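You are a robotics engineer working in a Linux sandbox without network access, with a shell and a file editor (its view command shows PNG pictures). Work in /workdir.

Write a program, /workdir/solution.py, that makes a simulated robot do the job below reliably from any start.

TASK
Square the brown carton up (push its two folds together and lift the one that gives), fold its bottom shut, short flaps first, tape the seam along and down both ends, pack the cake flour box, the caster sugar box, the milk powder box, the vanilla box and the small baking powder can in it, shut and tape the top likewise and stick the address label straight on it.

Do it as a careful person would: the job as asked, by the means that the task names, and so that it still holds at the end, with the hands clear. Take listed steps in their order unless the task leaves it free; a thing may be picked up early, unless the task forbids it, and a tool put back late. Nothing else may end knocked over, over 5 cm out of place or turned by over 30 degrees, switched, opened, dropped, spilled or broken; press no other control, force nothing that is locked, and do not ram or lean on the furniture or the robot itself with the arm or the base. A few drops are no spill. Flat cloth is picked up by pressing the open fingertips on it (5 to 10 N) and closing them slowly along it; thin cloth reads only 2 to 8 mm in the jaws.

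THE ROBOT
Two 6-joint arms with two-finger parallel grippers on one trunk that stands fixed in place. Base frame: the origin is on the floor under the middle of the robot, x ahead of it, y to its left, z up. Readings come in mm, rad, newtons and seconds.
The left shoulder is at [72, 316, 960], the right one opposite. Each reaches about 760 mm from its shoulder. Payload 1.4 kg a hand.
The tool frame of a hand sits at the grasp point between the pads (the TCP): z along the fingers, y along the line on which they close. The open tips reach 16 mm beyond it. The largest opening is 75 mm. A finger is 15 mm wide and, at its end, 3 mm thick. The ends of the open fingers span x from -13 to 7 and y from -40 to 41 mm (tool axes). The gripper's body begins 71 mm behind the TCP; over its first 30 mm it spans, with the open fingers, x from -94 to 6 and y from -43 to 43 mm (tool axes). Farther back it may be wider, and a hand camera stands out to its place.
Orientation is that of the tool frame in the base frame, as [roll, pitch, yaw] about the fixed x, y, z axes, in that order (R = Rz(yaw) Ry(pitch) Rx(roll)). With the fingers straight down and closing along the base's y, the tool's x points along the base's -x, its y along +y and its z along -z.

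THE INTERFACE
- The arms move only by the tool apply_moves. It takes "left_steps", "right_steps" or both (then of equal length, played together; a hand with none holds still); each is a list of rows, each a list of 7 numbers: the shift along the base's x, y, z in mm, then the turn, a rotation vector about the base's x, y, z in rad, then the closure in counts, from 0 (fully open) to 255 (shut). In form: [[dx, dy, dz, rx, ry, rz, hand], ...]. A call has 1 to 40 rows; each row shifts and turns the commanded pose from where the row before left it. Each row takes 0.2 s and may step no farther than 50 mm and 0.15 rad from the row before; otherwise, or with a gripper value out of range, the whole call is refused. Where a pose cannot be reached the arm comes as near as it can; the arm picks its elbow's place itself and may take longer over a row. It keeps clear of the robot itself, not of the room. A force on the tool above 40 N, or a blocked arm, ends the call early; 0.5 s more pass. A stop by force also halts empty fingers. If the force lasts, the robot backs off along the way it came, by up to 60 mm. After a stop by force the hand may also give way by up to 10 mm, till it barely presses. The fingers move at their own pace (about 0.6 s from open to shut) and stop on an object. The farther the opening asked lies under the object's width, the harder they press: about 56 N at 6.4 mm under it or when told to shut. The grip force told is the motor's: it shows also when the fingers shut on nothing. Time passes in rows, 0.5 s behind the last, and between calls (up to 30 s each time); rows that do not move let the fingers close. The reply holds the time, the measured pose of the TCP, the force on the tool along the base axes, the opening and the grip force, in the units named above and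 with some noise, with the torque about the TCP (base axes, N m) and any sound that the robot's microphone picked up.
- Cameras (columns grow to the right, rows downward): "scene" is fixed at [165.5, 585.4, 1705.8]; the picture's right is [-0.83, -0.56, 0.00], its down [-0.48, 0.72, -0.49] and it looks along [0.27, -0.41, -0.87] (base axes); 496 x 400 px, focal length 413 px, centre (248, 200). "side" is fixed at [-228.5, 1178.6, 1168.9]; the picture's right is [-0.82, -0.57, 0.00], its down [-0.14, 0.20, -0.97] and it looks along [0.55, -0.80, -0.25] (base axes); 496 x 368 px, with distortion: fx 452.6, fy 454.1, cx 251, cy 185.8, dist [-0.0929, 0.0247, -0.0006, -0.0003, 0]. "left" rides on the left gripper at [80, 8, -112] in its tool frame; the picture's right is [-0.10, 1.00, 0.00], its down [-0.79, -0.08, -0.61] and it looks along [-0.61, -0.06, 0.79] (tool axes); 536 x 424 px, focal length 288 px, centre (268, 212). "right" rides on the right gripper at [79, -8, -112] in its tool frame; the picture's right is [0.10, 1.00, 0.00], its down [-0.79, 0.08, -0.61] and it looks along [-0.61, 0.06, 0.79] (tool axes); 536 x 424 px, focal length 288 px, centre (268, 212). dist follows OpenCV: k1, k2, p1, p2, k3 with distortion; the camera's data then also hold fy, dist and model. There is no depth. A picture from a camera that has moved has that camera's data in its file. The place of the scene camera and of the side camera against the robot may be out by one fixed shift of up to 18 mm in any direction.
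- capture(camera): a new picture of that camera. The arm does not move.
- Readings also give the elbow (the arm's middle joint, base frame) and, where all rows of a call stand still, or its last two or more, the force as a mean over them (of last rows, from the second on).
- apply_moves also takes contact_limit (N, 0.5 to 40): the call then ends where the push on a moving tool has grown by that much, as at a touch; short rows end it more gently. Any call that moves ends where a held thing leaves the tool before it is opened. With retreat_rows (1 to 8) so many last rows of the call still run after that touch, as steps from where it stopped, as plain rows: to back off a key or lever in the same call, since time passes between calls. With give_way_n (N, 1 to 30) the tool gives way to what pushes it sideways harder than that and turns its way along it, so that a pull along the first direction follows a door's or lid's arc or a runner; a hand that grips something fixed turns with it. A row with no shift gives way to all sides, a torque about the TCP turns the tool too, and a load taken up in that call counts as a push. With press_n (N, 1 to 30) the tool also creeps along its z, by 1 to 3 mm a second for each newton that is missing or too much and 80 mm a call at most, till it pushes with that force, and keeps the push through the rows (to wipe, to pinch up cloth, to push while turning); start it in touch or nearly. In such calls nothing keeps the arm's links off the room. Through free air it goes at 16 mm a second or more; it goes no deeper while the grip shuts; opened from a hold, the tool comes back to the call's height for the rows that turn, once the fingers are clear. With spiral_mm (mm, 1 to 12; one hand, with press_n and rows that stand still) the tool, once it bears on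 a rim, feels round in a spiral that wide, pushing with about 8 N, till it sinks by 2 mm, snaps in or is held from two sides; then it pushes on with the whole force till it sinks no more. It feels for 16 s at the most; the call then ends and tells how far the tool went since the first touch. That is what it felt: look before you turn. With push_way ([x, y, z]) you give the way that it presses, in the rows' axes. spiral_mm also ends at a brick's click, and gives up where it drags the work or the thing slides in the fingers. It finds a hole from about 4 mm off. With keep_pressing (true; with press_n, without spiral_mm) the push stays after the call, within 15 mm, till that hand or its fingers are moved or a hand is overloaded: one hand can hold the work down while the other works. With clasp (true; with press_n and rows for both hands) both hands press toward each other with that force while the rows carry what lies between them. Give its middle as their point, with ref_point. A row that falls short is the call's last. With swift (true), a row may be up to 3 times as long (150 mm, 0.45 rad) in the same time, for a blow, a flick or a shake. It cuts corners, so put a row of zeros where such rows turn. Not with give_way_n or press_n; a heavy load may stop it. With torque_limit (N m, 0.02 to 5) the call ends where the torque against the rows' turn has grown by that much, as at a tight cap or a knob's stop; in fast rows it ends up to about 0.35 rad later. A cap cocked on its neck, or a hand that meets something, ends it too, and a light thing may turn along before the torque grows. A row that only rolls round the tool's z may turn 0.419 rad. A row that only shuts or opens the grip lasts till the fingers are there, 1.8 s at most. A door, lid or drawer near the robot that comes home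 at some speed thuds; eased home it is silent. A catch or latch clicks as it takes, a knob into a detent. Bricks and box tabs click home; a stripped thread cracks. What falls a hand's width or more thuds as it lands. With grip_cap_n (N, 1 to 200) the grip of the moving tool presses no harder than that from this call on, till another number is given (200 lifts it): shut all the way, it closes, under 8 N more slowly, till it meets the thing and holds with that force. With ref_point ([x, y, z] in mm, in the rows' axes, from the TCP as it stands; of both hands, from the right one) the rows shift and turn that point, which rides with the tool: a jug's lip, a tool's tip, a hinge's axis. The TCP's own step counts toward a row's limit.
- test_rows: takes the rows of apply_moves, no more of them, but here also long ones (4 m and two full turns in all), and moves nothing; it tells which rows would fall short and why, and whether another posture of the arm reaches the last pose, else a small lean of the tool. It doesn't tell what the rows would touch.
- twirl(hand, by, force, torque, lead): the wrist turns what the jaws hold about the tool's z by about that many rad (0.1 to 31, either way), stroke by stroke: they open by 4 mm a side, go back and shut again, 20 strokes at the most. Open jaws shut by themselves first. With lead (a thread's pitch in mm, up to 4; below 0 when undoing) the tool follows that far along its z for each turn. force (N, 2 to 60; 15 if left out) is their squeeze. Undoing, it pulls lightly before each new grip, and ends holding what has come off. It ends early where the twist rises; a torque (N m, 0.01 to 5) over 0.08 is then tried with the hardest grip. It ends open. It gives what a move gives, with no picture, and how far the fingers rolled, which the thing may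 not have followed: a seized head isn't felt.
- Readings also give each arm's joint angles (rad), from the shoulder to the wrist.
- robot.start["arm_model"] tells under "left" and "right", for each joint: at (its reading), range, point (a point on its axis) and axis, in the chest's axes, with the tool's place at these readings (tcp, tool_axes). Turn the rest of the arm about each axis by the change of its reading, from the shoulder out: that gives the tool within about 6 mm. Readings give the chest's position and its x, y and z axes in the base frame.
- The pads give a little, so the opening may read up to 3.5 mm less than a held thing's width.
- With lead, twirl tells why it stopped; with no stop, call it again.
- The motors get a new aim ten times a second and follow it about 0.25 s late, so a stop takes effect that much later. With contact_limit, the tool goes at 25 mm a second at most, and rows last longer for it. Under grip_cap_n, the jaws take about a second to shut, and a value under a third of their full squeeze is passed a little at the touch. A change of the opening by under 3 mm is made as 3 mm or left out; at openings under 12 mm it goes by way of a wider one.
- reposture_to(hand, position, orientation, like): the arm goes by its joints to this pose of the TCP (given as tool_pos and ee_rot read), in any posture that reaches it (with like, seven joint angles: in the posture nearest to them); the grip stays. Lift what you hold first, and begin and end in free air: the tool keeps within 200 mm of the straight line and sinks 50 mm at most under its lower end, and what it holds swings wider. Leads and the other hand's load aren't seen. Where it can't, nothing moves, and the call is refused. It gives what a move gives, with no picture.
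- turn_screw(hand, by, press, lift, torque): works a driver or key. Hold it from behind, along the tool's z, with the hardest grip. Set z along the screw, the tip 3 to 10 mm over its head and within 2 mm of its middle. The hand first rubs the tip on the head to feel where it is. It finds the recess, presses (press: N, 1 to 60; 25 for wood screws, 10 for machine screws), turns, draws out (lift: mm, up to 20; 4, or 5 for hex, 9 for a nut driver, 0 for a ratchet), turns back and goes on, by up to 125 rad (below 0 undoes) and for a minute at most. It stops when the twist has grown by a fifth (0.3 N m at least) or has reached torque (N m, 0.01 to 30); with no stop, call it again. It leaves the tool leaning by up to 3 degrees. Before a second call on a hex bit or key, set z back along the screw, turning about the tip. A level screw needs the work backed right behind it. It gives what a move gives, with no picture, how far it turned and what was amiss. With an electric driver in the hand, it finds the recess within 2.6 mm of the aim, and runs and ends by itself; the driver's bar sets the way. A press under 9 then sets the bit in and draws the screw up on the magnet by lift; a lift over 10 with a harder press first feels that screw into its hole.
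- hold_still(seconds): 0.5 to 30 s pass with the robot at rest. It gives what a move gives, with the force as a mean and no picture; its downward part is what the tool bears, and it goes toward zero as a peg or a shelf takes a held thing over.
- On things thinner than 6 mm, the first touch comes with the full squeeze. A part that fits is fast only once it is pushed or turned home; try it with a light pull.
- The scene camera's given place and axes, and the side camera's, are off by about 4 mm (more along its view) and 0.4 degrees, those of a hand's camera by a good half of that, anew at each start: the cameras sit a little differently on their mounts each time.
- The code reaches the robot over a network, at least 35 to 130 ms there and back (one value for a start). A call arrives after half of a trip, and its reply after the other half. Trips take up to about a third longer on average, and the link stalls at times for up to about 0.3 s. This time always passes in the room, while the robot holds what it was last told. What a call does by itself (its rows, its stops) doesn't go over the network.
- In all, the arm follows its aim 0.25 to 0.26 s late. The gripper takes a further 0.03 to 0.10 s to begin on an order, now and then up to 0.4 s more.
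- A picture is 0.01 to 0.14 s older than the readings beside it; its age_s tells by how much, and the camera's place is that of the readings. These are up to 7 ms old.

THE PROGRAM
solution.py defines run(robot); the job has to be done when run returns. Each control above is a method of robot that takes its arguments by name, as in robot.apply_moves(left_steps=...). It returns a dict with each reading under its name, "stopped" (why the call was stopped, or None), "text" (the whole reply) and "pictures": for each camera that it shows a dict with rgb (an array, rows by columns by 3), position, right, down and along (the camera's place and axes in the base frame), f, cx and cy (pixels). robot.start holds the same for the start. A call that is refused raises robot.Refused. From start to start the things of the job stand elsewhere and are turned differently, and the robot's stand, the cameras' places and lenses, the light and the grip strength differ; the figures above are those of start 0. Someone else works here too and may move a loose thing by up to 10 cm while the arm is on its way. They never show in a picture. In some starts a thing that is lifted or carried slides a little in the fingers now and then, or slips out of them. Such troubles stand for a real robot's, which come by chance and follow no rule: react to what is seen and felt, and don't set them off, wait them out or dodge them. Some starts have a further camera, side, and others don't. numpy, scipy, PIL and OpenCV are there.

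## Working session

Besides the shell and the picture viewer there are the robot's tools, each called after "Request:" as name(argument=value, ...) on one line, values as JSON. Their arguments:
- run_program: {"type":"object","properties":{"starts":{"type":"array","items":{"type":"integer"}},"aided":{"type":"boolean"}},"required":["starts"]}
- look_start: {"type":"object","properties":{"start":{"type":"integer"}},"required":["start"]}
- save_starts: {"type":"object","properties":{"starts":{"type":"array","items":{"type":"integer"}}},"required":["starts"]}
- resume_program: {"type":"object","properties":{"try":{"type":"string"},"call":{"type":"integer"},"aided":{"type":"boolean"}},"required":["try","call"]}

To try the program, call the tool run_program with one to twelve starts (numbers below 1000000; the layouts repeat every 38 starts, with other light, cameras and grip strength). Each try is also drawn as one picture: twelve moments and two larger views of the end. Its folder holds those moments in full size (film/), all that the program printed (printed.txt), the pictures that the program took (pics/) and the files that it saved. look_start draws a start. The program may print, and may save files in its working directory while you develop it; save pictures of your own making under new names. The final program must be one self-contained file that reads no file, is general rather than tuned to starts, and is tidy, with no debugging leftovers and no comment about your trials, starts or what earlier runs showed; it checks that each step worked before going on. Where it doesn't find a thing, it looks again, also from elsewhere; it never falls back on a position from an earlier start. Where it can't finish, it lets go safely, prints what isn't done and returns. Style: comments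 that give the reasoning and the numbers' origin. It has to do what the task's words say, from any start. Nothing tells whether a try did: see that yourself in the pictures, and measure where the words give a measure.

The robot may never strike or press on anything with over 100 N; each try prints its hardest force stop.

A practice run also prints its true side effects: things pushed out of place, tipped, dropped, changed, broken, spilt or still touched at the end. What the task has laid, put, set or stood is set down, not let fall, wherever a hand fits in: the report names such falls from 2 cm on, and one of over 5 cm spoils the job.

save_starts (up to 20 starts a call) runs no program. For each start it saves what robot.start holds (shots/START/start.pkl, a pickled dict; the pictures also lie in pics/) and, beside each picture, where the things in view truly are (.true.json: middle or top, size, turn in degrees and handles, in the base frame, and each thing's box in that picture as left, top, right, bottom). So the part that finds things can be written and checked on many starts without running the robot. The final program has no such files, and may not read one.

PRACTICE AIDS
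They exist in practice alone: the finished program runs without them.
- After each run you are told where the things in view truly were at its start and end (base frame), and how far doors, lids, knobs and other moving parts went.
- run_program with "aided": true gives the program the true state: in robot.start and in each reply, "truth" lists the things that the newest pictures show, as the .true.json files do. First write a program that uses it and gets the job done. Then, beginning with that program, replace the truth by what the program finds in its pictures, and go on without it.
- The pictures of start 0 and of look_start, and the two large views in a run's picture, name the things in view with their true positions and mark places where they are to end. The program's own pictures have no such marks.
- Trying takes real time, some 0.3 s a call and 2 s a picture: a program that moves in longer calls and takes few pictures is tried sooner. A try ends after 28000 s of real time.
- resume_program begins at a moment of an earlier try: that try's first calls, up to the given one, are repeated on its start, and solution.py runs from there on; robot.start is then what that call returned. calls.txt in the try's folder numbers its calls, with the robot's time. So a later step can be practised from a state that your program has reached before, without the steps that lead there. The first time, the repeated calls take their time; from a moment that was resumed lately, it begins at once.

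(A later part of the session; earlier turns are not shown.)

```bash
cd /workdir && wc -l src/*.py && cat src/l_pack.py
```

```text
   216 src/a_base.py
   295 src/b_robot.py
   127 src/b_room.py
   190 src/c_calib.py
   237 src/c_sight.py
   109 src/d_carton.py
    47 src/e_things.py
   101 src/f_poses.py
   239 src/g_job.py
   263 src/h_erect.py
   182 src/i_shut.py
   251 src/j_tape.py
   161 src/k_move.py
   187 src/l_pack.py
   152 src/m_label.py
    58 src/z_run.py
  2815 total
# ----------------------------------------------------------------------------------------------
# Packing. The hand is 200 mm long with its camera, so the flaps are first bent out of its way.
# ----------------------------------------------------------------------------------------------
def spreading(carton, hand, tilt, angle, gap=0.0, height=0.0, force=0.0):
    """The left fingertip inside the far flap, the right one inside the near flap."""
    wall = FAR if hand == LEFT else NEAR
    (crease, way, _), inward = carton.flap(wall, angle), -carton.wall(wall)[1]
    R = rot(cross(Z, inward), -10) @ from_the_end(hand, carton.along, tilt)
    return *touching(crease + 52 * way + gap * inward + height * Z, inward, R), -force * inward


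SPREAD = {hand: Work(lambda carton, tilt, hand=hand: [{hand: spreading(carton, hand, tilt, 0, 15, 45)}, {hand: spreading(carton, hand, tilt, -22)}],
                     (33, 40)) for hand in SIDE}
SPLAY = Work(lambda carton, *tilts: [{hand: shifted(short_flap_splay(carton, hand, angle, tilt, gap), height * Z) for hand, tilt in zip(SIDE, tilts)}
                                     for angle, gap, height in ((0, 20, 45), (-52, 0, 0))], (12, 24), (26, 38, 14))
OPENING = [*SPREAD.values(), SPLAY]


def spread_long_flaps(job):
    """Leaning in ever so little, they would jam the short flaps."""
    arrange(job, SPREAD.values(), [SPLAY, *PACKING])
    carton, tilts = job.carton, {hand: job.choose(SPREAD[hand])[0] for hand in SIDE}

    def stage(angle, *more):
        return {hand: spreading(carton, hand, tilts[hand], angle, *more) for hand in SIDE}

    for arm in job.arm.values():
        arm.grip, arm.touch = SHUT, TIP
    job.approach({hand: pose[:2] for hand, pose in stage(None, 15, 45).items()})
    job.lead_both(stage(None, 15), stage(None, 6), stage(-22, 0, 0, 6), speed=60, wait=2)
    job.pause(CREEP / 2)
    job.lead_both(stage(None, 4), stage(None, 8, 45), speed=70)
    job.locate(CARTON, carton.folded(near=-8, far=-8))
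    require(max(job.carton.flaps[UP, NEAR], job.carton.flaps[UP, FAR]) < 1, "a long flap still leans in")


def splay_short_flaps(job):
    """To their stop at 45 degrees, from where they come back to 25. That takes some 6 N."""
    arrange(job, [SPLAY], PACKING)
    carton, tilts = job.carton, dict(zip(SIDE, job.choose(SPLAY)))

    def stage(angle, gap=0.0, height=0.0, force=0.0):
        return {hand: (*shifted(short_flap_splay(carton, hand, angle, tilts[hand], gap), height * Z), force * carton.flap(hand, angle)[2])
                for hand in SIDE}

    job.approach({hand: pose[:2] for hand, pose in stage(None, 20, 45).items()})
    first = min(carton.flaps[UP, hand] for hand in SIDE)
    job.lead_both(stage(None, 16), stage(None), *(stage(first + share * (-52 - first), force=7 * share) for share in np.linspace(0.2, 1, 5)),
                  speed=70, wait=2)
    job.pause(CREEP / 2)
    job.lead_both(stage(-40, force=2), stage(-25), stage(-25, 25, 30), speed=90)
    job.locate(CARTON, carton.folded(left=-24, right=-24))
    require(max(job.carton.flaps[UP, hand] for hand in SIDE) < -14, "a short flap is still in the way")


# Where the goods go, in this order: along the seam, away from the robot, and over the carton's floor.
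# The boxes lie lengthwise in two rows with room for a finger between them; the can stands on the flour.
# The long boxes go to the left end, for there the hand's camera must stay back from the flap.
SLOTS = {FLOUR: (46, 36, 0), SUGAR: (44, -37, 0), MILK: (-48, -40, 0), VANILLA: (-56, 40, 0), CAN: (20, 38, 40)}
GOODS_GRIP = 16     # N: twenty times the heaviest box's weight, and gentle on card


def size_of(name):
    return GOODS[name].bulk[0].size


def slot(carton, name, lean=0.0):
    """A good in its place; leant, its top tips toward the carton's middle and it stands on its inner edge."""
    (along, away, height), size = SLOTS[name], size_of(name)
    middle = carton.p + along * carton.along + away * carton.away + (height + size[2] / 2 + CARD - HIGH / 2) * Z
    edge, tip = np.sign(away) * size[1] / 2 * carton.away + size[2] / 2 * Z, rot(carton.along, -np.sign(away) * lean)
    return GOODS[name].at(middle - edge + tip @ edge, tip @ np.column_stack([carton.along, -carton.away, Z]))


def goods_grasp(good, pitch, offset, depth=17.0):
    """Across the good's width, the tips so deep; pitched, so that the hand's body rises clear of the right flap."""
    return good.p + good.R @ vec(offset, 0, good.bulk[0].size[2] / 2 + 16 - depth), good.R @ rot(Y, pitch) @ frame(-Z, x=X)


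def lowering(carton, name, lean, grasp, heights):
    """The hand so high over a good's place. At the top, the wrist's range asks for a pitch of 25 degrees."""
    good, heights = slot(carton, name, lean), np.minimum(heights, 185 - SLOTS[name][2])
    (p, R), more = goods_grasp(good, *grasp), max(25 - grasp[0], 0)
    return [(p + height * good.R[:, 2], rot(good.R[:, 1], more * max(height - 25, 0) / 160) @ R) for height in heights]


# The usual grasp of each good, as pitch and offset along it.
GRASPS = {FLOUR: (10, -22), SUGAR: (10, -22), MILK: (20, 10), VANILLA: (20, 14), CAN: (10, 0)}
PACKING = [Work(lambda carton, name=name: [{LEFT: pose} for pose in lowering(carton, name, 12, GRASPS[name], (0, 80, 185))]) for name in SLOTS]


def picking(good, pitch, offset, turn, cant):
    """Poses at a good, and before and over it. A hand that is canted sideways reaches farther; the good then tips into line."""
    good = good.changed(vec(0, 0, 0, 0, 0, turn))
    pose, tip = goods_grasp(good, pitch, offset), rot(good.R[:, 0], cant)
    grasp = with_point(pose[0] + pose[1] @ TIP, tip @ pose[1])
    return grasp, shifted(grasp, 32 * tip[:, 2]), shifted(grasp, 42 * tip[:, 2] + 15 * Z)


def best_picking(job, name, pitch, offset):
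    """The room that is left at best, and for that the turn of the hand, its cant, and the spare opening of the jaws."""
    def room(turn, cant, spare):
        stages = [{LEFT: pose} for pose in picking(job.things[name], pitch, offset, turn, cant)]
        return min(EASY, job.ease(stages, (name, "tray", "table"), size_of(name)[1] + spare))

    choices = product(range(0, 360, 20 if name == CAN else 180), (0, -7, 7, -14, 14, -20, 20), (22, 14))
    return max(((room(*choice), *choice) for choice in choices), key=lambda c: c[0] - abs(c[2]) / 4 + c[3] / 4)


def way_in(job, name):
    """The lean, the grasp's pitch and offset, and the picking that keep the hand farthest from all else."""
    boxes = job.carton.boxes() + [box for packed in job.packed for box in slot(job.carton, packed).boxes()]
    pickings = {grasp: best_picking(job, name, *grasp) for grasp in product(range(30, 4, -5), (0,) if name == CAN else (0, 12, 22))}

    def score(lean, grasp):
        poses = lowering(job.carton, name, lean, grasp, (0, 25, 50, 80, 110, 185))
        gap = min(gaps(arm_balls(LEFT, joints_for(LEFT, *pose)[0], size_of(name)[1] + 6), boxes).min() for pose in poses[:-1])
        reach = min(job.arm[LEFT].room(pose) for pose in poses)
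        return min(gap, 8) + min(pickings[grasp][0], ENOUGH) + 300 * min(reach, 0.05) - 0.05 * lean - 0.1 * grasp[1]

    lean, grasp = max(product((10, 14, 18), pickings), key=lambda choice: score(*choice))
    return lean, *grasp, *pickings[grasp][1:]


def has_good(job, name):
    return abs(job.arm[LEFT].width + 1 - size_of(name)[1]) < 4


def let_go_of(job, name):
    arm, wider = job.arm[LEFT], jaws(max(size_of(name)[1] + 9, job.arm[LEFT].width + 6))
    arm.held, arm.load = None, (0.0, 0 * Z)
    job.grip({LEFT: wider}, wait=3)
    job.grip({LEFT: wider}, wait=1, grip_cap_n=200)


def pack(job, name):
    waiting = [work for other, work in zip(SLOTS, PACKING) if other not in job.packed]
    arrange(job, waiting[:1], waiting)
    arm, size, good = job.arm[LEFT], size_of(name), job.things[name]
    lean, pitch, offset, turn, cant, spare = way_in(job, name)
    grasp, before, over = picking(good, pitch, offset, turn, cant)
    depth = 17 + size[1] / 2 * sind(abs(cant))
    high, low, down, clear = lowering(job.carton, name, lean, (pitch, offset, depth), (185, 25, -1, 175))
    arm.grip, arm.touch = jaws(size[1] + spare), 0 * Z
    job.approach({LEFT: over}, name)
    job.lead(LEFT, before, wait=1)
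    job.settle(LEFT, tries=2)
    job.lead(LEFT, grasp, speed=60, wait=1)
    try:
        job.grip({LEFT: SHUT}, wait=6, grip_cap_n=GOODS_GRIP)
        require(has_good(job, name), "the fingers missed it")
        held = Box(*hold_of(good, goods_grasp(good, pitch, offset, depth)), size)
        # The goods weigh about as much as water does, less two fifths.
        arm.held, arm.load = np.column_stack([held.corners(), np.full(8, 4)]), (size.prod() / 170000, held.p)
        del job.room.things[name]
        job.lead(LEFT, before, over, speed=100)
        job.approach({LEFT: high})
        require(has_good(job, name), "it slipped out of the fingers")
        job.lead(LEFT, low, speed=90, wait=1)
        job.settle(LEFT, tries=1)
        job.lead(LEFT, down, speed=40, wait=1)
    except Trouble:
        if has_good(job, name):
            job.withdraw()
            job.travel({LEFT: over})
            job.lead(LEFT, before, grasp, speed=60, wait=2)
        let_go_of(job, name)
        job.note(name, good)
        raise
    let_go_of(job, name)
    job.packed.append(name)
    del job.things[name]
    job.lead(LEFT, clear, speed=100)
    job.look(LEFT)
    job.locate(CARTON)


def pack_goods(job):
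    def look_for(name):
        job.locate(CARTON)
        if name not in job.packed:
            job.locate(name, hands=[LEFT])

    job.attempt("spread the long flaps", lambda: spread_long_flaps(job))
    job.attempt("splay the short flaps", lambda: splay_short_flaps(job))
    for name in SLOTS:
        job.attempt(f"pack the {name}", lambda: pack(job, name), lambda: look_for(name), lambda: name in job.packed)
```

```bash
cd /workdir && cat src/g_job.py
```

```text
# ----------------------------------------------------------------------------------------------
# The job's footing: what is known of the things, where to look from, and where the work is easiest.
# ----------------------------------------------------------------------------------------------
CARTON, TAPE_GUN, ADDRESS, LABEL_FEEDER = "carton", "tape gun", "address label", "label feeder"
PARKED = {hand: (vec(330, 470 * s, 990), pointing(20, 10 * s)) for hand, s in SIDE.items()}
SURE = 0.45      # a merit above what chance gives
EASY = 10.0      # a margin (see Job.ease) that leaves nothing to wish for
ENOUGH = 3.0     # and one that will do
# Changes to a viewpoint that is out of reach: swing round the target, height (degrees), distance, roll.
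VIEW_CHANGES = sorted(product((0, 15, -15, 35, -35), (45, 55, 35, 65), (0, -50, 60, -110), (0, 30, -30)),
                      key=lambda c: abs(c[0]) + abs(c[1] - 45) + abs(c[2]) / 5 + abs(c[3]) / 3)


class Work:
    """Key poses of a piece of work, as stages {hand: pose}, for each of its choices; earlier ones are preferred.

    A stage may name the carton as it then stands, for the hands' bodies to clear. touches names what the fingers may touch.
    """

    def __init__(self, stages, *choices, touches=(), width=8.0, enough=EASY):
        self.stages, self.choices = stages, list(product(*choices))
        self.touches, self.width, self.enough = touches, width, enough


class Job(Robot):
    def __init__(self, link):
        super().__init__(link)
        self.things = {}
        self.table_edge = None
        self.gun_home = None     # where the tape gun lay at first
        self.gun_rest = None     # and where it lies between the strips
        self.packed = []
        self.doubted = None      # the thing that the last close look did not bear out
        self.hold = None         # the pose, in tool axes, of the gun or the label in the right hand

    carton = property(lambda self: self.things[CARTON])

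    def note(self, name, thing):
        self.things[name], self.room.things[name] = thing, thing.boxes()

    def forget(self, name):
        del self.room.things[name]
        return self.things.pop(name)

    def viewpoint(self, hand, target, swing, far, others):
        """A free pose that has the target 20 degrees off the fingers, in the middle of the picture's clear part."""
        bearing = azimuth(vec(60, 300 * SIDE[hand], 0) - target) + 14 + swing
        for more_swing, height, farther, roll in VIEW_CHANGES:
            way = rot(Z, bearing + more_swing) @ vec(cosd(height), 0, sind(height))
            pose = with_point(target + (far + farther) * way, frame(-way, x=-Z) @ rot(Z, roll) @ rot(Y, 20), vec(80, 8 * SIDE[hand], -112))
            if self.arm[hand].room(pose) > 0.08 and self.room.clearance(arm_balls(hand, joints_for(hand, *pose)[0], 0), others) > 35:
                return pose
        raise Trouble(f"the {hand} camera finds no place to look from")

    def pictures(self, target, hands, swing=0.0, far=400.0):
        goals = {hand: PARKED[hand] for hand in SIDE if self.arm[hand].held is None}
        others = None
        for hand in hands:
            goals[hand] = self.viewpoint(hand, target, swing, far, others)
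            others = self.arm[hand].balls(joints_for(hand, *goals[hand])[0])
        self.travel(goals)
        # Shut jaws hide the least; they are shut only here, where nothing can get between them.
        self.grip({hand: SHUT for hand in hands}, wait=4 if any(self.arm[hand].width > 3 for hand in hands) else 1)
        return [self.look(hand) for hand in hands]

    def locate(self, name, *guesses, hands=SIDE):
        """Find a thing where it is expected; failing that, in any of the guessed states round there, from more sides."""
        guesses = guesses or (self.things[name],)
        self.note(name, guesses[0])
        hands, others, views = [hand for hand in hands if self.arm[hand].held is None], bulk_of(self.things, name), []
        for swing, far in ((0, 400), (-35, 480), (35, 480)):
            views += self.pictures(guesses[0].p + 20 * Z, hands, swing, far)
            thing, sure = found(guesses[0], views, others, grid(36, 36, 6), range(-12, 13, 3))
            if sure < SURE:
                thing, sure = max((found(guess, views, others, grid(130, 130, 8), range(-48, 49, 4)) for guess in guesses),
                                  key=lambda fit: fit[1])
            if sure >= SURE:
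                self.note(name, thing)
                return thing
        raise Trouble(f"the {name} is not to be seen")

    def confirm(self, name, *hands):
        """A last look from close by: someone may have moved the thing while the hands were on their way.

        Such a look shows little, so it is not repeated if one from afar has since found the thing at the same place.
        """
        thing, others, doubted = self.things[name], bulk_of(self.things, name), self.doubted
        self.doubted = None
        if doubted is None or distance(doubted.pose, thing.pose) > 12:
            if merit(*fitted(thing, (2, 2, 2, 0, 0, 1), [self.look(hand) for hand in hands], others), others) < 0.3:
                self.doubted = thing
                raise Trouble(f"the {name} is not where it was")

    def approach(self, goals, name=CARTON, still=()):
        """Go to the poses from which a step begins; an idle hand keeps out of the way."""
        self.travel({**PARKED, **goals})
        hands = [hand for hand in goals if hand not in still]
        self.settle(*hands, tries=2)
        self.confirm(name, *hands)

    def ease(self, stages, touches=(), width=8.0, floor=-np.inf):
        """The least margin at these stages: in mm to the things, and in hundredths of a radian to the joints' ends."""
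        postures = [{hand: joints_for(hand, *stage[hand][:2], self.arm[hand].offset) for hand in SIDE if hand in stage} for stage in stages]
        least, boxes = min(100 * room for posture in postures for _, room in posture.values()), self.room.boxes((CARTON, *touches))
        for stage, posture in zip(stages, postures):
            if least <= floor:
                break
            arms = [arm_balls(hand, q, width) for hand, (q, _) in posture.items()]
            balls = np.vstack(arms)
            least = min(least, gaps(balls, boxes).min())
            if len(arms) == 2:
                least = min(least, apartness(*arms) - 20)    # the robot itself keeps its arms some 20 mm apart
            if CARTON in stage:
                # The balls enclose the bodies generously, and a flap gives way.
                least = min(least, gaps(balls[balls[:, 3] > 0], stage[CARTON].boxes()).min() + 8)
        return least

    def best_choice(self, work, thing, floor=-np.inf):
        best = floor, work.choices[0]
        for choice in work.choices:
            ease = self.ease(work.stages(thing, *choice), work.touches, work.width, best[0])
            best = max(best, (ease, choice), key=lambda pair: pair[0])
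            if ease >= work.enough:
                break
        return best

    def choose(self, work, thing=None):
        ease, choice = self.best_choice(work, thing or self.carton)
        if ease < -ENOUGH:
            raise Trouble("the hands have no room for the next step")
        return choice

    def suits(self, works, carton):
        return all(self.best_choice(work, carton, 0)[0] >= ENOUGH for work in works)

    def best_place(self, works, places):
        """Of (carton, cost) pairs, the carton that leaves these works the widest margins; None if none will do."""
        best, chosen = np.exp(ENOUGH / 4), None
        for carton, cost in sorted(places, key=lambda place: place[1]):
            for work in works:
                if cost < best:
                    cost += np.exp(-min(self.best_choice(work, carton, -4 * np.log(best - cost))[0], 2 * EASY) / 4)
            if cost < best - 1e-6:
                best, chosen = cost, carton
        return chosen

    def standing_place(self, works, later, carton, headings=range(95, 131, 5)):
        """The best place for these works, and if it can be for the later ones too.

        The erect carton is to stand all on the table, with room to turn: its corners lie 138 mm out.
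        """
        places = []
        for x, y in product(range(370, 491, 12), range(-100, 181, 20)):
            gap = self.room.clearance(np.array([[x, y, TABLE + 4, 138]]), but=(CARTON, "table"))
            for heading in headings:
                inside = x - LONG / 2 * abs(cosd(heading)) - WIDE / 2 * sind(heading) - self.table_edge
                way = np.linalg.norm(carton.p[:2] - (x, y)) + 2 * abs(heading - azimuth(carton.along))
                places.append((carton.put(x, y, heading), np.exp(-gap / 8) + np.exp(-(inside + 15) / 8) + way / 3000))
        place = self.best_place([*later, *works], places) or self.best_place(works, places)
        require(place, "there is no place on the table where the arms can do the next step")
        return place

    def back_off(self, arm):
        """Let go of any flap, and leave by whichever way is the freest."""
        if self.room.clearance(arm.balls()) < 25:
            if arm.held is None:
                self.grip({arm.hand: jaws(arm.width + 20 * (arm.grip == SHUT and arm.width > 1))})
            back = -arm.aim[1][:, 2]
            ways = [shifted(arm.aim, far * unit(way)) for far in (70, 40, 15) for way in (back, back + Z, Z)]
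            self.lead(arm.hand, max(ways, key=lambda pose: min(self.room.clearance(arm.balls(joints_for(arm.hand, *pose)[0])),
                                                               1000 * arm.room(pose))), speed=60, wait=1)
        if arm.astray:
            # In free air the readings tell the command.
            arm.command, arm.astray = pose_at(arm.hand, arm.command_for(arm.q)), False

    def withdraw(self):
        """Get both hands free. A move that is cut short on the way is no reason to leave out the others."""
        for move in (self.relax, *(lambda arm=arm: self.back_off(arm) for arm in self.arm.values())):
            for _ in range(2):
                with suppress(Trouble):
                    move()
                    break

    def attempt(self, what, step, look_again=None, done=lambda: False, tries=4):
        """Do a step, which raises Trouble unless it sees its result; after trouble, back off, look and try again.

        Unless told otherwise, it is the carton that is looked for.
        """
        for _ in range(tries):
            try:
                return step()
            except Trouble as trouble:
                print(f"While trying to {what}: {trouble}.")
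                self.withdraw()
                (look_again or (lambda: self.locate(CARTON)))()
                if done():
                    return None
        raise Trouble(f"could not {what}")


def look_round(job):
    """Calibrate the arms, and find all things on the table."""
    calibration = survey(job)
    seen_by = {hand: [view for view in calibration.views if view.hand == hand] for hand in SIDE}
    middle = [view for view in calibration.views if abs(view.p[1]) < 260]

    heights = {}

    def search(name, thing, views, shifts, turns, least=SURE):
        views, others, heights[name] = list(views), bulk_of(job.things, name), thing.p[2]
        for swing in (0, -40, 40, None):
            guess, sure = found(thing, views, others, shifts, turns)
            if sure >= least:
                return job.note(name, guess)
            require(swing is not None, f"the {name} is not to be seen")
            views += job.pictures(guess.p if swing else thing.p, [LEFT if thing.p[1] > 0 else RIGHT], swing, 480)

    search("leaflet", LEAFLET, middle, grid(160, 180, 8), range(-27, 28, 3))
    search(CARTON, flat_carton(), middle, grid(160, 200, 8), range(-36, 37, 3))
    search("board", BOARD, seen_by[RIGHT], grid(130, 130, 8), range(-24, 25, 3), 0.38)
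    for name in (FLOUR, SUGAR, MILK, VANILLA):
        search(name, GOODS[name], seen_by[LEFT], grid(260, 260, 8), range(0, 180, 10))
    calibration.refine(job.things, heights)
    for arm in job.arm.values():
        arm.aim = arm.pose()
    for name, thing in job.things.items():
        job.note(name, thing)
    search(CAN, GOODS[CAN], seen_by[LEFT], grid(260, 260, 4), [0])
    search("tray", TRAY, seen_by[LEFT], grid(170, 170, 8), range(0, 180, 4))
    board = job.things["board"]
    for name, thing in ((TAPE_GUN, GUN), (ADDRESS, LABEL), (LABEL_FEEDER, FEEDER)):
        search(name, thing.at(vec(*board.p[:2], thing.p[2]), board.R), seen_by[RIGHT], grid(130, 130, 6), range(-12, 13, 3))
    job.gun_home = job.things[TAPE_GUN]

    # The table reaches at least as far as the things on it do, but for a corner that may overhang.
    nearest = min(box.corners()[:, 0].min() for name in (CARTON, "board", "tray") for box in job.things[name].boxes()) + 20
    views = job.pictures(vec(nearest - 50, 0, TABLE), [LEFT], -70, 460) + job.pictures(vec(nearest - 50, 0, TABLE), [RIGHT], 42, 460)
    edge, sure = found(TABLE_EDGE.at(vec(nearest - 70, 0, TABLE), np.eye(3)), views, bulk_of(job.things, None), grid(80, 0, 4), (-2, 0, 2))
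    job.table_edge = edge.p[0] if sure >= SURE else nearest
```

```bash
cd /workdir && cat src/a_base.py src/b_robot.py | head -c 29000
```

```text
import re
from contextlib import suppress
from copy import copy
from functools import cached_property
from itertools import product

import cv2
import numpy as np
from scipy.linalg import block_diag
from scipy.sparse.csgraph import dijkstra
from scipy.spatial.distance import cdist
from scipy.spatial.transform import Rotation

# ----------------------------------------------------------------------------------------------
# Geometry. Lengths in mm; a pose is (point, rotation matrix) in the base frame.
# ----------------------------------------------------------------------------------------------
X, Y, Z = np.eye(3)
LEFT, RIGHT = "left", "right"
SIDE = {LEFT: 1, RIGHT: -1}
OTHER = {LEFT: RIGHT, RIGHT: LEFT}


class Trouble(Exception):
    """A step could not be brought about; the message says which."""


def require(good, otherwise):
    if not good:
        raise Trouble(otherwise)


def vec(*values):
    return np.array(values, float)


def unit(v):
    return np.asarray(v, float) / np.linalg.norm(v)


def sind(degrees):
    return np.sin(np.radians(degrees))


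def cosd(degrees):
    return np.cos(np.radians(degrees))


def azimuth(v):
    return np.degrees(np.arctan2(v[1], v[0]))


def turned(rotvec):
    return cv2.Rodrigues(np.asarray(rotvec, float))[0]


def rot(axis, degrees):
    return turned(unit(axis) * np.radians(degrees))


def rotvec(R):
    return Rotation.from_matrix(R).as_rotvec()


def cross(a, b):
    return vec(a[1] * b[2] - a[2] * b[1], a[2] * b[0] - a[0] * b[2], a[0] * b[1] - a[1] * b[0])


def frame(z, x=None, y=None):
    """Axes with z as given, and x (or y) as near to the given direction as it can be."""
    z = unit(z)
    if y is None:
        y = cross(z, x)
    x = unit(cross(y, z))
    return np.column_stack([x, cross(z, x), z])


# ----------------------------------------------------------------------------------------------
# The arms. robot.start["arm_model"], turned back to all joints at zero, gives these figures.
# ----------------------------------------------------------------------------------------------
JOINT_RANGE = np.array([[-2.583, 3.019], [-1.536, 2.059], [0.035, 3.054],
                        [-1.536, 1.536], [0.035, 3.107], [-2.059, 2.059]])
UPPER_ARM, FOREARM, FOREARM_KINK, WRIST_LINK = 264.0, np.hypot(245, 60), np.arctan2(60, 245), 74.0
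WRIST_TO_TCP = vec(44, 0, 166.3)
JOINT_LEVER = vec(400, 400, 330, 230, 170, 110)    # about how far a radian of each joint moves the hand


def chain(hand, q):
    """Tool pose at joint angles q, and a point on each joint's axis with that axis."""
    s = SIDE[hand]
    out, across = vec(np.cos(q[0]), -s * np.sin(q[0]), 0), vec(s * np.sin(q[0]), np.cos(q[0]), 0)

    def leaning(angle):
        return out * np.sin(angle) + Z * np.cos(angle)

    foot = vec(60, 300 * s, 960)
    shoulder = foot + 20 * out
    elbow = shoulder + UPPER_ARM * leaning(q[1])
    knuckle = elbow + FOREARM * leaning(q[1] + q[2] - FOREARM_KINK)
    link, normal = leaning(q[1] + q[2] + q[3]), leaning(q[1] + q[2] + q[3] + np.pi / 2)
    wrist = knuckle + WRIST_LINK * link
    z = link * np.sin(q[4]) - s * across * np.cos(q[4])
    x = normal * np.cos(q[5]) - s * cross(z, normal) * np.sin(q[5])
    R = np.column_stack([x, cross(z, x), z])
    points = np.array([foot, shoulder, elbow, knuckle, wrist, wrist])
    axes = np.array([-s * Z, across, across, across, -s * normal, -s * z])
    return wrist + R @ WRIST_TO_TCP, R, points, axes


def pose_at(hand, q):
    return chain(hand, q)[:2]


def joints_for(hand, p, R, offset=0.0):
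    """Joint angles for a tool pose, and the room (rad) from their readings to the nearest limit; < 0: no reach."""
    s = SIDE[hand]
    wrist = p - R @ WRIST_TO_TCP - vec(60, 300 * s, 960)
    azimuth = np.arctan2(wrist[1], wrist[0])
    out = vec(np.cos(azimuth), np.sin(azimuth), 0)
    z = R[:, 2]
    pitch = np.arctan2(z @ out, z[2])
    if pitch < -1:
        pitch += 2 * np.pi
    normal = out * np.cos(pitch) - Z * np.sin(pitch)
    r, h = wrist @ out - 20 - WRIST_LINK * np.sin(pitch), wrist[2] - WRIST_LINK * np.cos(pitch)
    span = np.hypot(r, h)
    bend = np.arccos(np.clip((span ** 2 - UPPER_ARM ** 2 - FOREARM ** 2) / (2 * UPPER_ARM * FOREARM), -1, 1))
    q2 = np.arctan2(r, h) - np.arctan2(FOREARM * np.sin(bend), UPPER_ARM + FOREARM * np.cos(bend))
    q3 = bend + FOREARM_KINK
    q = vec(-s * azimuth, q2, q3, pitch - q2 - q3, np.arccos(np.clip(-s * (z @ cross(Z, out)), -1, 1)),
            -s * np.arctan2(-(R[:, 1] @ normal), R[:, 0] @ normal))
    # The last 8 mm before the arm is stretched straight count as out of reach.
    stretch = (UPPER_ARM + FOREARM - 8 - span) / 100
    return q, min((q - offset - JOINT_RANGE[:, 0]).min(), (JOINT_RANGE[:, 1] - q + offset).min(), stretch)


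def torques(hand, q, force, at):
    """Joint torques (N m) from a force (N) at a point given in tool axes."""
    p, R, points, axes = chain(hand, q)
    return np.einsum("ij,ij->i", np.cross((p + R @ at - points) / 1000, force), axes)


def own_weight(hand, q):
    """Joint torques (N m) from the links' weight; the masses (kg) are those usual for such an arm."""
    p, R, points, axes = chain(hand, q)
    links = [(1.24, (points[1] + points[2]) / 2), (0.85, (points[2] + points[3]) / 2),
             (0.46, 0.2 * points[3] + 0.8 * points[4]), (0.35, points[4] + 35 * R[:, 2]),
             (0.70, p + R @ vec(-40, 0, -85))]
    total = np.zeros(6)
    for k, (mass, centre) in enumerate(links):
        lever = (centre - points[:k + 2]) / 1000
        total[:k + 2] += 9.81 * mass * (lever[:, 0] * axes[:k + 2, 1] - lever[:, 1] * axes[:k + 2, 0])
    return total


class View:
    """A hand's picture, without the rows that its gripper fills, and the pose of its camera (axes: right, down, along)."""

    def __init__(self, picture):
        self.rgb = np.array(picture["rgb"][:296])
        self.p = vec(*picture["position"])
        self.R = Rotation.from_matrix(np.array([picture["right"], picture["down"], picture["along"]]).T).as_matrix()
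        self.f = picture["f"]
        # Pixel centres lie at whole numbers here, half a pixel off the camera's own count.
        self.centre = vec(picture["cx"], picture["cy"]) - 0.5
        self.free = np.ones(self.rgb.shape[:2], bool)
        self.colour_maps = {}

    def project(self, points):
        local = (np.asarray(points) - self.p) @ self.R
        return self.centre + self.f * local[..., :2] / np.maximum(local[..., 2:], 1.0)

    def rays(self, pixels):
        flat = (np.asarray(pixels, float) - self.centre) / self.f
        return np.concatenate([flat, np.ones(flat.shape[:-1] + (1,))], -1) @ self.R.T

    def shows(self, pixels):
        u, v = np.moveaxis(np.round(pixels).astype(int), -1, 0)
        rows, columns = self.free.shape
        inside = (u > 2) & (u < columns - 3) & (v > 2) & (v < rows - 3)
        return inside & self.free[v * inside, u * inside]

    @cached_property
    def gradients(self):
        """Slopes to the right and downward, of log brightness and two colour contrasts: free of the exposure."""
        logs = np.log(cv2.GaussianBlur(self.rgb.astype(np.float32), (0, 0), 0.6) + 20)
        planes = logs @ np.float32([[1 / 3, 1, 0], [1 / 3, -1, 1], [1 / 3, 0, -1]])
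        return [cv2.Scharr(planes, -1, *way, scale=1 / 32) * self.free[..., None] for way in ((1, 0), (0, 1))]

    def gradients_at(self, pixels):
        return np.concatenate([cv2.remap(g, np.float32(pixels), None, cv2.INTER_LINEAR) for g in self.gradients], -1)

    @cached_property
    def edge_maps(self):
        """For eight directions, at half size: the strongest such edge within 4 pixels, less what is usual there."""
        maps, gradients = [], np.concatenate([cv2.blur(g, (2, 2)) for g in self.gradients], -1)
        for angle in np.arange(8) * np.pi / 8:
            near = cv2.dilate(edge_strength(gradients, np.float32([-np.sin(angle), np.cos(angle)])), np.ones((6, 6)))
            near = cv2.GaussianBlur(near, (0, 0), 1.5)[::2, ::2]
            maps.append(np.pad((near - cv2.blur(near, (21, 21))) * self.free[::2, ::2], 1))
        return np.array(maps)

    def half_size(self, pixels):
        """Rows and columns in the maps, which are of half the size and have a border of zeros."""
        last = (vec(*self.free.shape[::-1]) + 1) // 2 + 1
        return tuple(np.moveaxis(np.clip(pixels / 2 + 1.5, 0, last).astype(int), -1, 0)[::-1])

    def near_edges(self, pixels, directions):
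        return self.edge_maps[(np.round(directions * 8 / np.pi).astype(int) % 8, *self.half_size(pixels))]

    def coloured(self, pixels, hue, saturation):
        """How much more of a colour there is at these pixels than all round them. Colour casts shift hues by 12 degrees."""
        if hue not in self.colour_maps:
            h, s, v = np.moveaxis(cv2.cvtColor(self.rgb.astype(np.float32) / 255, cv2.COLOR_RGB2HSV), -1, 0)
            like = (np.abs((h - hue + 180) % 360 - 180) < 18) * np.clip((s - saturation) / 0.15, 0, 1) * (v > 0.15) * self.free
            self.colour_maps[hue] = np.pad((cv2.blur(like, (5, 5)) - cv2.blur(like, (121, 121)))[::2, ::2], 1)
        return self.colour_maps[hue][self.half_size(pixels)]
# ----------------------------------------------------------------------------------------------
# Moving the soft arms to true poses.
# ----------------------------------------------------------------------------------------------
# A joint comes to rest this far behind its command, and farther for each N m that it bears; and it
# sags by so much whichever way it came (rad, fitted to some 400 free moves).
FRICTION_LAG, LAG_BY_LOAD = np.radians([[0.39, 0.52, 0.31, 0.74, 0.65, 0.74], [0, 0.07, 0.13, 0.33, 0.6, 0.5]])
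JOINT_SAG = np.radians([0, 0.13, 0.2, 0.1, 0, 0])
# Motor torque for each radian of lag (N m), from the lag under known loads.
STIFFNESS = vec(80, 80, 80, 10, 10, 10)
# Give of the gears between a motor and its link (rad for each N m), from bundle-adjusted pictures.
GEAR_GIVE = np.radians([0.04, 0.04, 0.04, 0.35, 0.8, 0.5])
OPEN, SHUT = 0, 255


def jaws(width):
    """The closure in counts for an opening in mm."""
    return int(round(255 * (1 - np.clip(width, 0, 75) / 75)))


class Arm:
    """What is known of one arm: how its true joints differ from the read ones, and its command."""

    def __init__(self, hand, reading):
        self.hand = hand
        self.offset = np.zeros(6)    # true minus read joint angles, found from pictures
        self.give = GEAR_GIVE.copy()
        self.mount = np.zeros(6)     # error of the camera's stated place (mm) and turn (rad), tool axes
        self.bias = np.zeros(6)      # lag that friction and load don't explain, learnt at the place of work
        self.way = np.zeros(6)       # the direction in which each joint moved last
        self.load = (0.0, np.zeros(3))    # weight (N) in the hand and its centre in tool axes
        self.held = None             # its shape, as balls in tool axes
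        self.push = np.zeros(3)      # force (N) that it is to exert
        self.touch = vec(-3, 0, 16)  # the point, in tool axes, with which it does so
        self.grip = jaws(reading[hand + "_grip_width"])
        self.read(reading)
        self.command = self.read_pose
        self.astray = False          # whether the robot has changed the command to one that it does not tell
        self.aim = self.pose()

    def read(self, reading):
        h = self.hand
        self.read_pose = (vec(*reading[h + "_tool_pos"]), Rotation.from_euler("xyz", reading[h + "_ee_rot"]).as_matrix())
        self.q = joints_for(h, *self.read_pose)[0]
        self.force = vec(*reading.get(h + "_mean force", reading[h + "_contact_force"]))
        self.width = reading[h + "_grip_width"]

    def load_torque(self, q):
        return torques(self.hand, q, -self.load[0] * Z, self.load[1]) - torques(self.hand, q, self.push, self.touch)

    def true_minus_read(self, q):
        return self.offset + self.give * (own_weight(self.hand, q) + self.load_torque(q))

    def pose(self):
        """The true pose of the tool."""
        return pose_at(self.hand, self.q + self.true_minus_read(self.q))

    def point(self, in_tool):
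        p, R = self.pose()
        return p + R @ in_tool

    def reading_for(self, pose):
        """The joint readings at which the tool truly has this pose."""
        q = joints_for(self.hand, *pose)[0]
        return q - self.true_minus_read(q)

    def room(self, pose):
        return joints_for(self.hand, *pose[:2], self.offset)[1]

    def balls(self, q=None):
        return arm_balls(self.hand, joints_for(self.hand, *self.aim)[0] if q is None else q, self.width, self.held)

    def command_for(self, q):
        load = self.load_torque(q)
        friction = FRICTION_LAG + LAG_BY_LOAD * np.abs(own_weight(self.hand, q) + load)
        return q + self.bias + self.way * friction - JOINT_SAG - load / STIFFNESS


def row(a, b):
    """The row that leads from one command (point, axes, closure) to the next."""
    return [*map(float, b[0] - a[0]), *map(float, rotvec(b[1] @ a[1].T)), int(round(b[2]))]


def between(a, b, t):
    return a[0] + (b[0] - a[0]) * t, turned(rotvec(b[1] @ a[1].T) * t) @ a[1]


def distance(a, b):
    return max(np.linalg.norm(a[0] - b[0]), 250 * np.linalg.norm(rotvec(a[1] @ b[1].T)))


def spaced(way, count=None):
    """Evenly spaced postures along a way through joint space, some 30 mm apart unless a count is given."""
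    gone = np.r_[0, np.cumsum(np.linalg.norm(np.diff(way, axis=0) * JOINT_LEVER, axis=1) + 1e-6)]
    at = np.linspace(0, gone[-1], 1 + (count or int(gone[-1] / 30) + 1))[1:]
    return np.column_stack([np.interp(at, gone, joint) for joint in np.transpose(way)])


class Robot:
    """Both arms, moved along true poses."""

    def __init__(self, link):
        self.link = link
        self.arm = {hand: Arm(hand, link.start) for hand in SIDE}
        self.reading = link.start
        self.room = Room()
        self.heard = ""

    def send(self, commands, **options):
        """Play up to 40 commands, each a row, for one hand or both."""
        rows = {hand + "_steps": list(map(row, [self.arm[hand].command, *steps], steps)) for hand, steps in commands.items()}
        try:
            self.reading = self.link.apply_moves(**rows, **options)
        except self.link.Refused as refusal:
            for hand in commands:
                self.arm[hand].aim = self.arm[hand].pose()
            raise Trouble(f"the robot refused a move ({refusal})") from None
        for arm in self.arm.values():
            arm.read(self.reading)
        self.heard += "".join(re.findall("heard:.*", self.reading["text"]))
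        stopped, short = self.reading["stopped"], re.search(r"out of reach.*?row (\d+)", self.reading["text"])
        for hand, steps in commands.items():
            arm = self.arm[hand]
            if stopped:
                # The robot has then set its command to the pose that it measured.
                arm.command, arm.aim, arm.push = arm.read_pose, arm.pose(), 0 * Z
            elif short:
                # Its command then ends somewhere within the row that fell short.
                last = int(short[1])
                arm.command, arm.aim, arm.astray = between(*[arm.command, *steps][last - 1:last + 1], 0.5), arm.pose(), True
            else:
                arm.command = steps[-1][:2]
            arm.grip = steps[-1][2]
        require(not stopped and not short, stopped or "a move fell short")

    def follow(self, paths, speed=150.0, wait=0, **options):
        """Lead the hands through their lists of waypoints (of equal length) in straight lines.

        A waypoint is a pose, to which the force that the hand is to exert and then its closure may
        be added. speed is in mm/s, a radian of turn counting as 250 mm. wait rows stand still at the end.
        """
        points = {hand: [] for hand in paths}
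        last = {hand: (*self.arm[hand].aim, self.arm[hand].push, self.arm[hand].grip) for hand in paths}
        for step in zip(*paths.values()):
            far = max(distance(point, last[hand]) for hand, point in zip(paths, step))
            count = max(1, int(np.ceil(far / min(0.2 * speed, 32.0) - 0.1)))
            for hand, point in zip(paths, step):
                a, b = last[hand], (*point, *last[hand][len(point):])
                points[hand] += [(*between(a, b, t), a[2] + (b[2] - a[2]) * t, a[3] + (b[3] - a[3]) * t)
                                 for t in np.arange(1, count + 1) / count]
                last[hand] = b
        for hand in paths:
            for point in points[hand]:
                if self.arm[hand].room(point[:2]) < -0.03:
                    raise Trouble(f"the {hand} arm cannot reach {np.round(point[0])}")
        commands = {}
        for hand in paths:
            arm = self.arm[hand]
            turning_point = arm.reading_for(arm.aim)
            commands[hand] = []
            for p, R, push, grip in points[hand] + points[hand][-1:] * wait:
                arm.aim, arm.push = (p, R), push
                q = arm.reading_for(arm.aim)
                # The allowance for friction swings over as a joint turns back, within 0.4 degrees.
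                arm.way = np.clip(arm.way + (q - turning_point) / 0.0035, -1, 1)
                turning_point = q
                commands[hand].append((*pose_at(hand, np.clip(arm.command_for(q), *(JOINT_RANGE + [0.01, -0.01]).T)), grip))
        self.play(commands, **options)

    def play(self, commands, **options):
        """Send commanded poses (and closures), splitting steps over the limits of 50 mm and 0.15 rad."""
        steps = {hand: [self.arm[hand].command] for hand in commands}
        for ends in zip(*commands.values()):
            starts = [steps[hand][-1] for hand in commands]
            parts = int(max(max(np.linalg.norm(b[0] - a[0]) / 49, np.linalg.norm(rotvec(b[1] @ a[1].T)) / 0.148)
                            for a, b in zip(starts, ends))) + 1
            for hand, a, b in zip(commands, starts, ends):
                steps[hand] += [(*between(a, b, (k + 1) / parts), (*b, self.arm[hand].grip)[2]) for k in range(parts)]
        for first in range(1, max(map(len, steps.values())), 40):
            self.send({hand: steps[hand][first:first + 40] for hand in steps}, **options)

    def lead(self, hand, *waypoints, **options):
        self.follow({hand: waypoints}, **options)

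    def lead_both(self, *stages, **options):
        """Each stage holds a waypoint for either hand."""
        self.follow({hand: [stage[hand] for stage in stages] for hand in SIDE}, **options)

    def shift(self, hand, by, **options):
        self.lead(hand, shifted(self.arm[hand].aim, by), **options)

    def swing(self, goals, **options):
        """Turn all joints evenly to the goals, which keeps them within their ranges."""
        ways = {hand: np.linspace(*(joints_for(hand, *end)[0] for end in (self.arm[hand].aim, goal)), 7)[1:]
                for hand, goal in goals.items()}
        self.follow({hand: [pose_at(hand, q) for q in way] for hand, way in ways.items()}, **options)

    def travel(self, goals, speed=220.0, **options):
        """Take hands to their goals by free ways: together if they stay apart, else one after the other."""
        goals = {hand: goal for hand, goal in goals.items() if distance(goal, self.arm[hand].aim) > 0.5}
        for hand in goals:
            self.arm[hand].bias = np.zeros(6)
        if len(goals) == 2:
            ways = {hand: self.room.route(self.arm[hand], goal, None) for hand, goal in goals.items()}
            count = max(len(spaced(way)) for way in ways.values())
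            ways = {hand: spaced(way, count) for hand, way in ways.items()}
            apart = [apartness(self.arm[LEFT].balls(a), self.arm[RIGHT].balls(b)) for a, b in zip(ways[LEFT], ways[RIGHT])]
            if min(apart) >= min(35, apart[0] - 2, apart[-1] - 2):
                return self.follow({hand: [pose_at(hand, q) for q in way] for hand, way in ways.items()}, speed, **options)
        # The hand whose goal lies farther from the other hand goes first.
        for hand in sorted(goals, key=lambda h: -apartness(self.arm[h].balls(joints_for(h, *goals[h][:2])[0]), self.arm[OTHER[h]].balls())):
            way = spaced(self.room.route(self.arm[hand], goals[hand], self.arm[OTHER[hand]].balls()))
            self.follow({hand: [pose_at(hand, q) for q in way]}, speed, **options)

    def settle(self, *hands, within=1.5, tries=3):
        """In free air: nudge the joints that friction has left off their aim."""
        for _ in range(tries):
            commands = {}
            for hand in hands:
                arm = self.arm[hand]
                p, R = arm.pose()
                if max(np.linalg.norm(p - arm.aim[0]), 120 * np.linalg.norm(rotvec(R @ arm.aim[1].T))) < within:
                    continue
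                q = arm.reading_for(arm.aim)
                error = q - arm.q
                off = np.abs(error) > np.radians([0.1, 0.12, 0.12, 0.25, 0.25, 0.4])
                onward = off & (error * arm.way > 0)
                arm.bias = np.clip(arm.bias + np.where(onward, 0.9 * error, 0.4 * error * off), -0.04, 0.04)
                arm.way = np.where(off & ~onward, 0.8 * np.sign(error), arm.way)
                commands[hand] = [pose_at(hand, arm.command_for(q))] * 2
            if not commands:
                return
            self.play(commands)

    def catch_up(self, hands, axes, within=3.0):
        """Under load the hands trail their aims: aim beyond by what is still missing along these axes."""
        arms = [self.arm[hand] for hand in hands]
        goals = [arm.aim[0] + arm.aim[1] @ arm.touch for arm in arms]
        for _ in range(2):
            missing = np.array([(goal - arm.point(arm.touch)) * axes for goal, arm in zip(goals, arms)])
            if np.linalg.norm(missing, axis=1).max() > within:
                self.follow({arm.hand: [shifted(arm.aim, by)] for arm, by in zip(arms, np.clip(0.8 * missing, -12, 12))}, speed=30, wait=2)

    def relax(self):
        """Both hands at once stop pushing and stay where they are; one alone would let the other lunge."""
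        self.lead_both({hand: (*arm.pose(), 0 * Z) for hand, arm in self.arm.items()}, speed=40, wait=1)

    def grip(self, closures, wait=2, **options):
        for hand, closure in closures.items():
            self.arm[hand].grip = closure
        self.play({hand: [self.arm[hand].command] * wait for hand in closures}, **options)

    def pause(self, seconds):
        self.link.hold_still(seconds=seconds)

    def look(self, hand):
        """A picture from a hand's camera, placed by the arm's true pose."""
        arm = self.arm[hand]
        view = View(self.link.capture(camera=hand)["pictures"][hand])
        p, R = arm.read_pose
        view.hand, view.q, view.torque = hand, arm.q, own_weight(hand, arm.q) + arm.load_torque(arm.q)
        view.on_tool = R.T @ (view.p - p), R.T @ view.R
        place(view, arm)
        other = self.arm[OTHER[hand]]
        view.free = clear_of_fingers(view.rgb.shape[:2], arm.width) & clear_of(view, other.balls() + [0, 0, 0, 14])
        if arm.held is not None:
            view.free &= clear_of(view, carried(arm.held, *arm.pose()))
        return view


def place(view, arm, play=0.0):
    """Set a hand picture's pose from its joint readings; play is an extra turn of each joint."""
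    p, R = pose_at(view.hand, view.q + arm.offset + arm.give * view.torque + play)
    view.p = p + R @ (view.on_tool[0] + arm.mount[:3])
    view.R = R @ turned(arm.mount[3:]) @ view.on_tool[1]
    # How far the camera may yet be shifted and turned: by the joints' play, and by 1 mm and 0.1 degrees more.
    by_play = camera_slopes(view)[0] * PLAY_SPREAD
    view.doubt = by_play @ by_play.T + np.diag(np.repeat([1, np.radians(0.1)], 3) ** 2)


def clear_of_fingers(shape, width):
    """Where a hand's picture is not hidden by its own gripper (outlines read off such pictures)."""
    hidden = np.zeros(shape, np.uint8)
    inward = 2.0 * (75 - width) / 2
    for side in (-1, 1):
        outline = [(76 - inward, 156), (58 - inward, 172), (58 - 1.3 * inward, 300), (250 - 2.2 * inward, 300)]
        cv2.fillConvexPoly(hidden, np.int32([(268 + side * u, v) for u, v in outline]), 1)
    return hidden == 0


def clear_of(view, balls):
    hidden = np.zeros(view.free.shape, np.uint8)
    for pixel, depth, radius in zip(view.project(balls[:, :3]), (balls[:, :3] - view.p) @ view.R[:, 2], balls[:, 3]):
        if depth > radius + 20:
            cv2.circle(hidden, np.int32(pixel).tolist(), int(1.15 * view.f * radius / depth), 1, -1)
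    return hidden == 0
```

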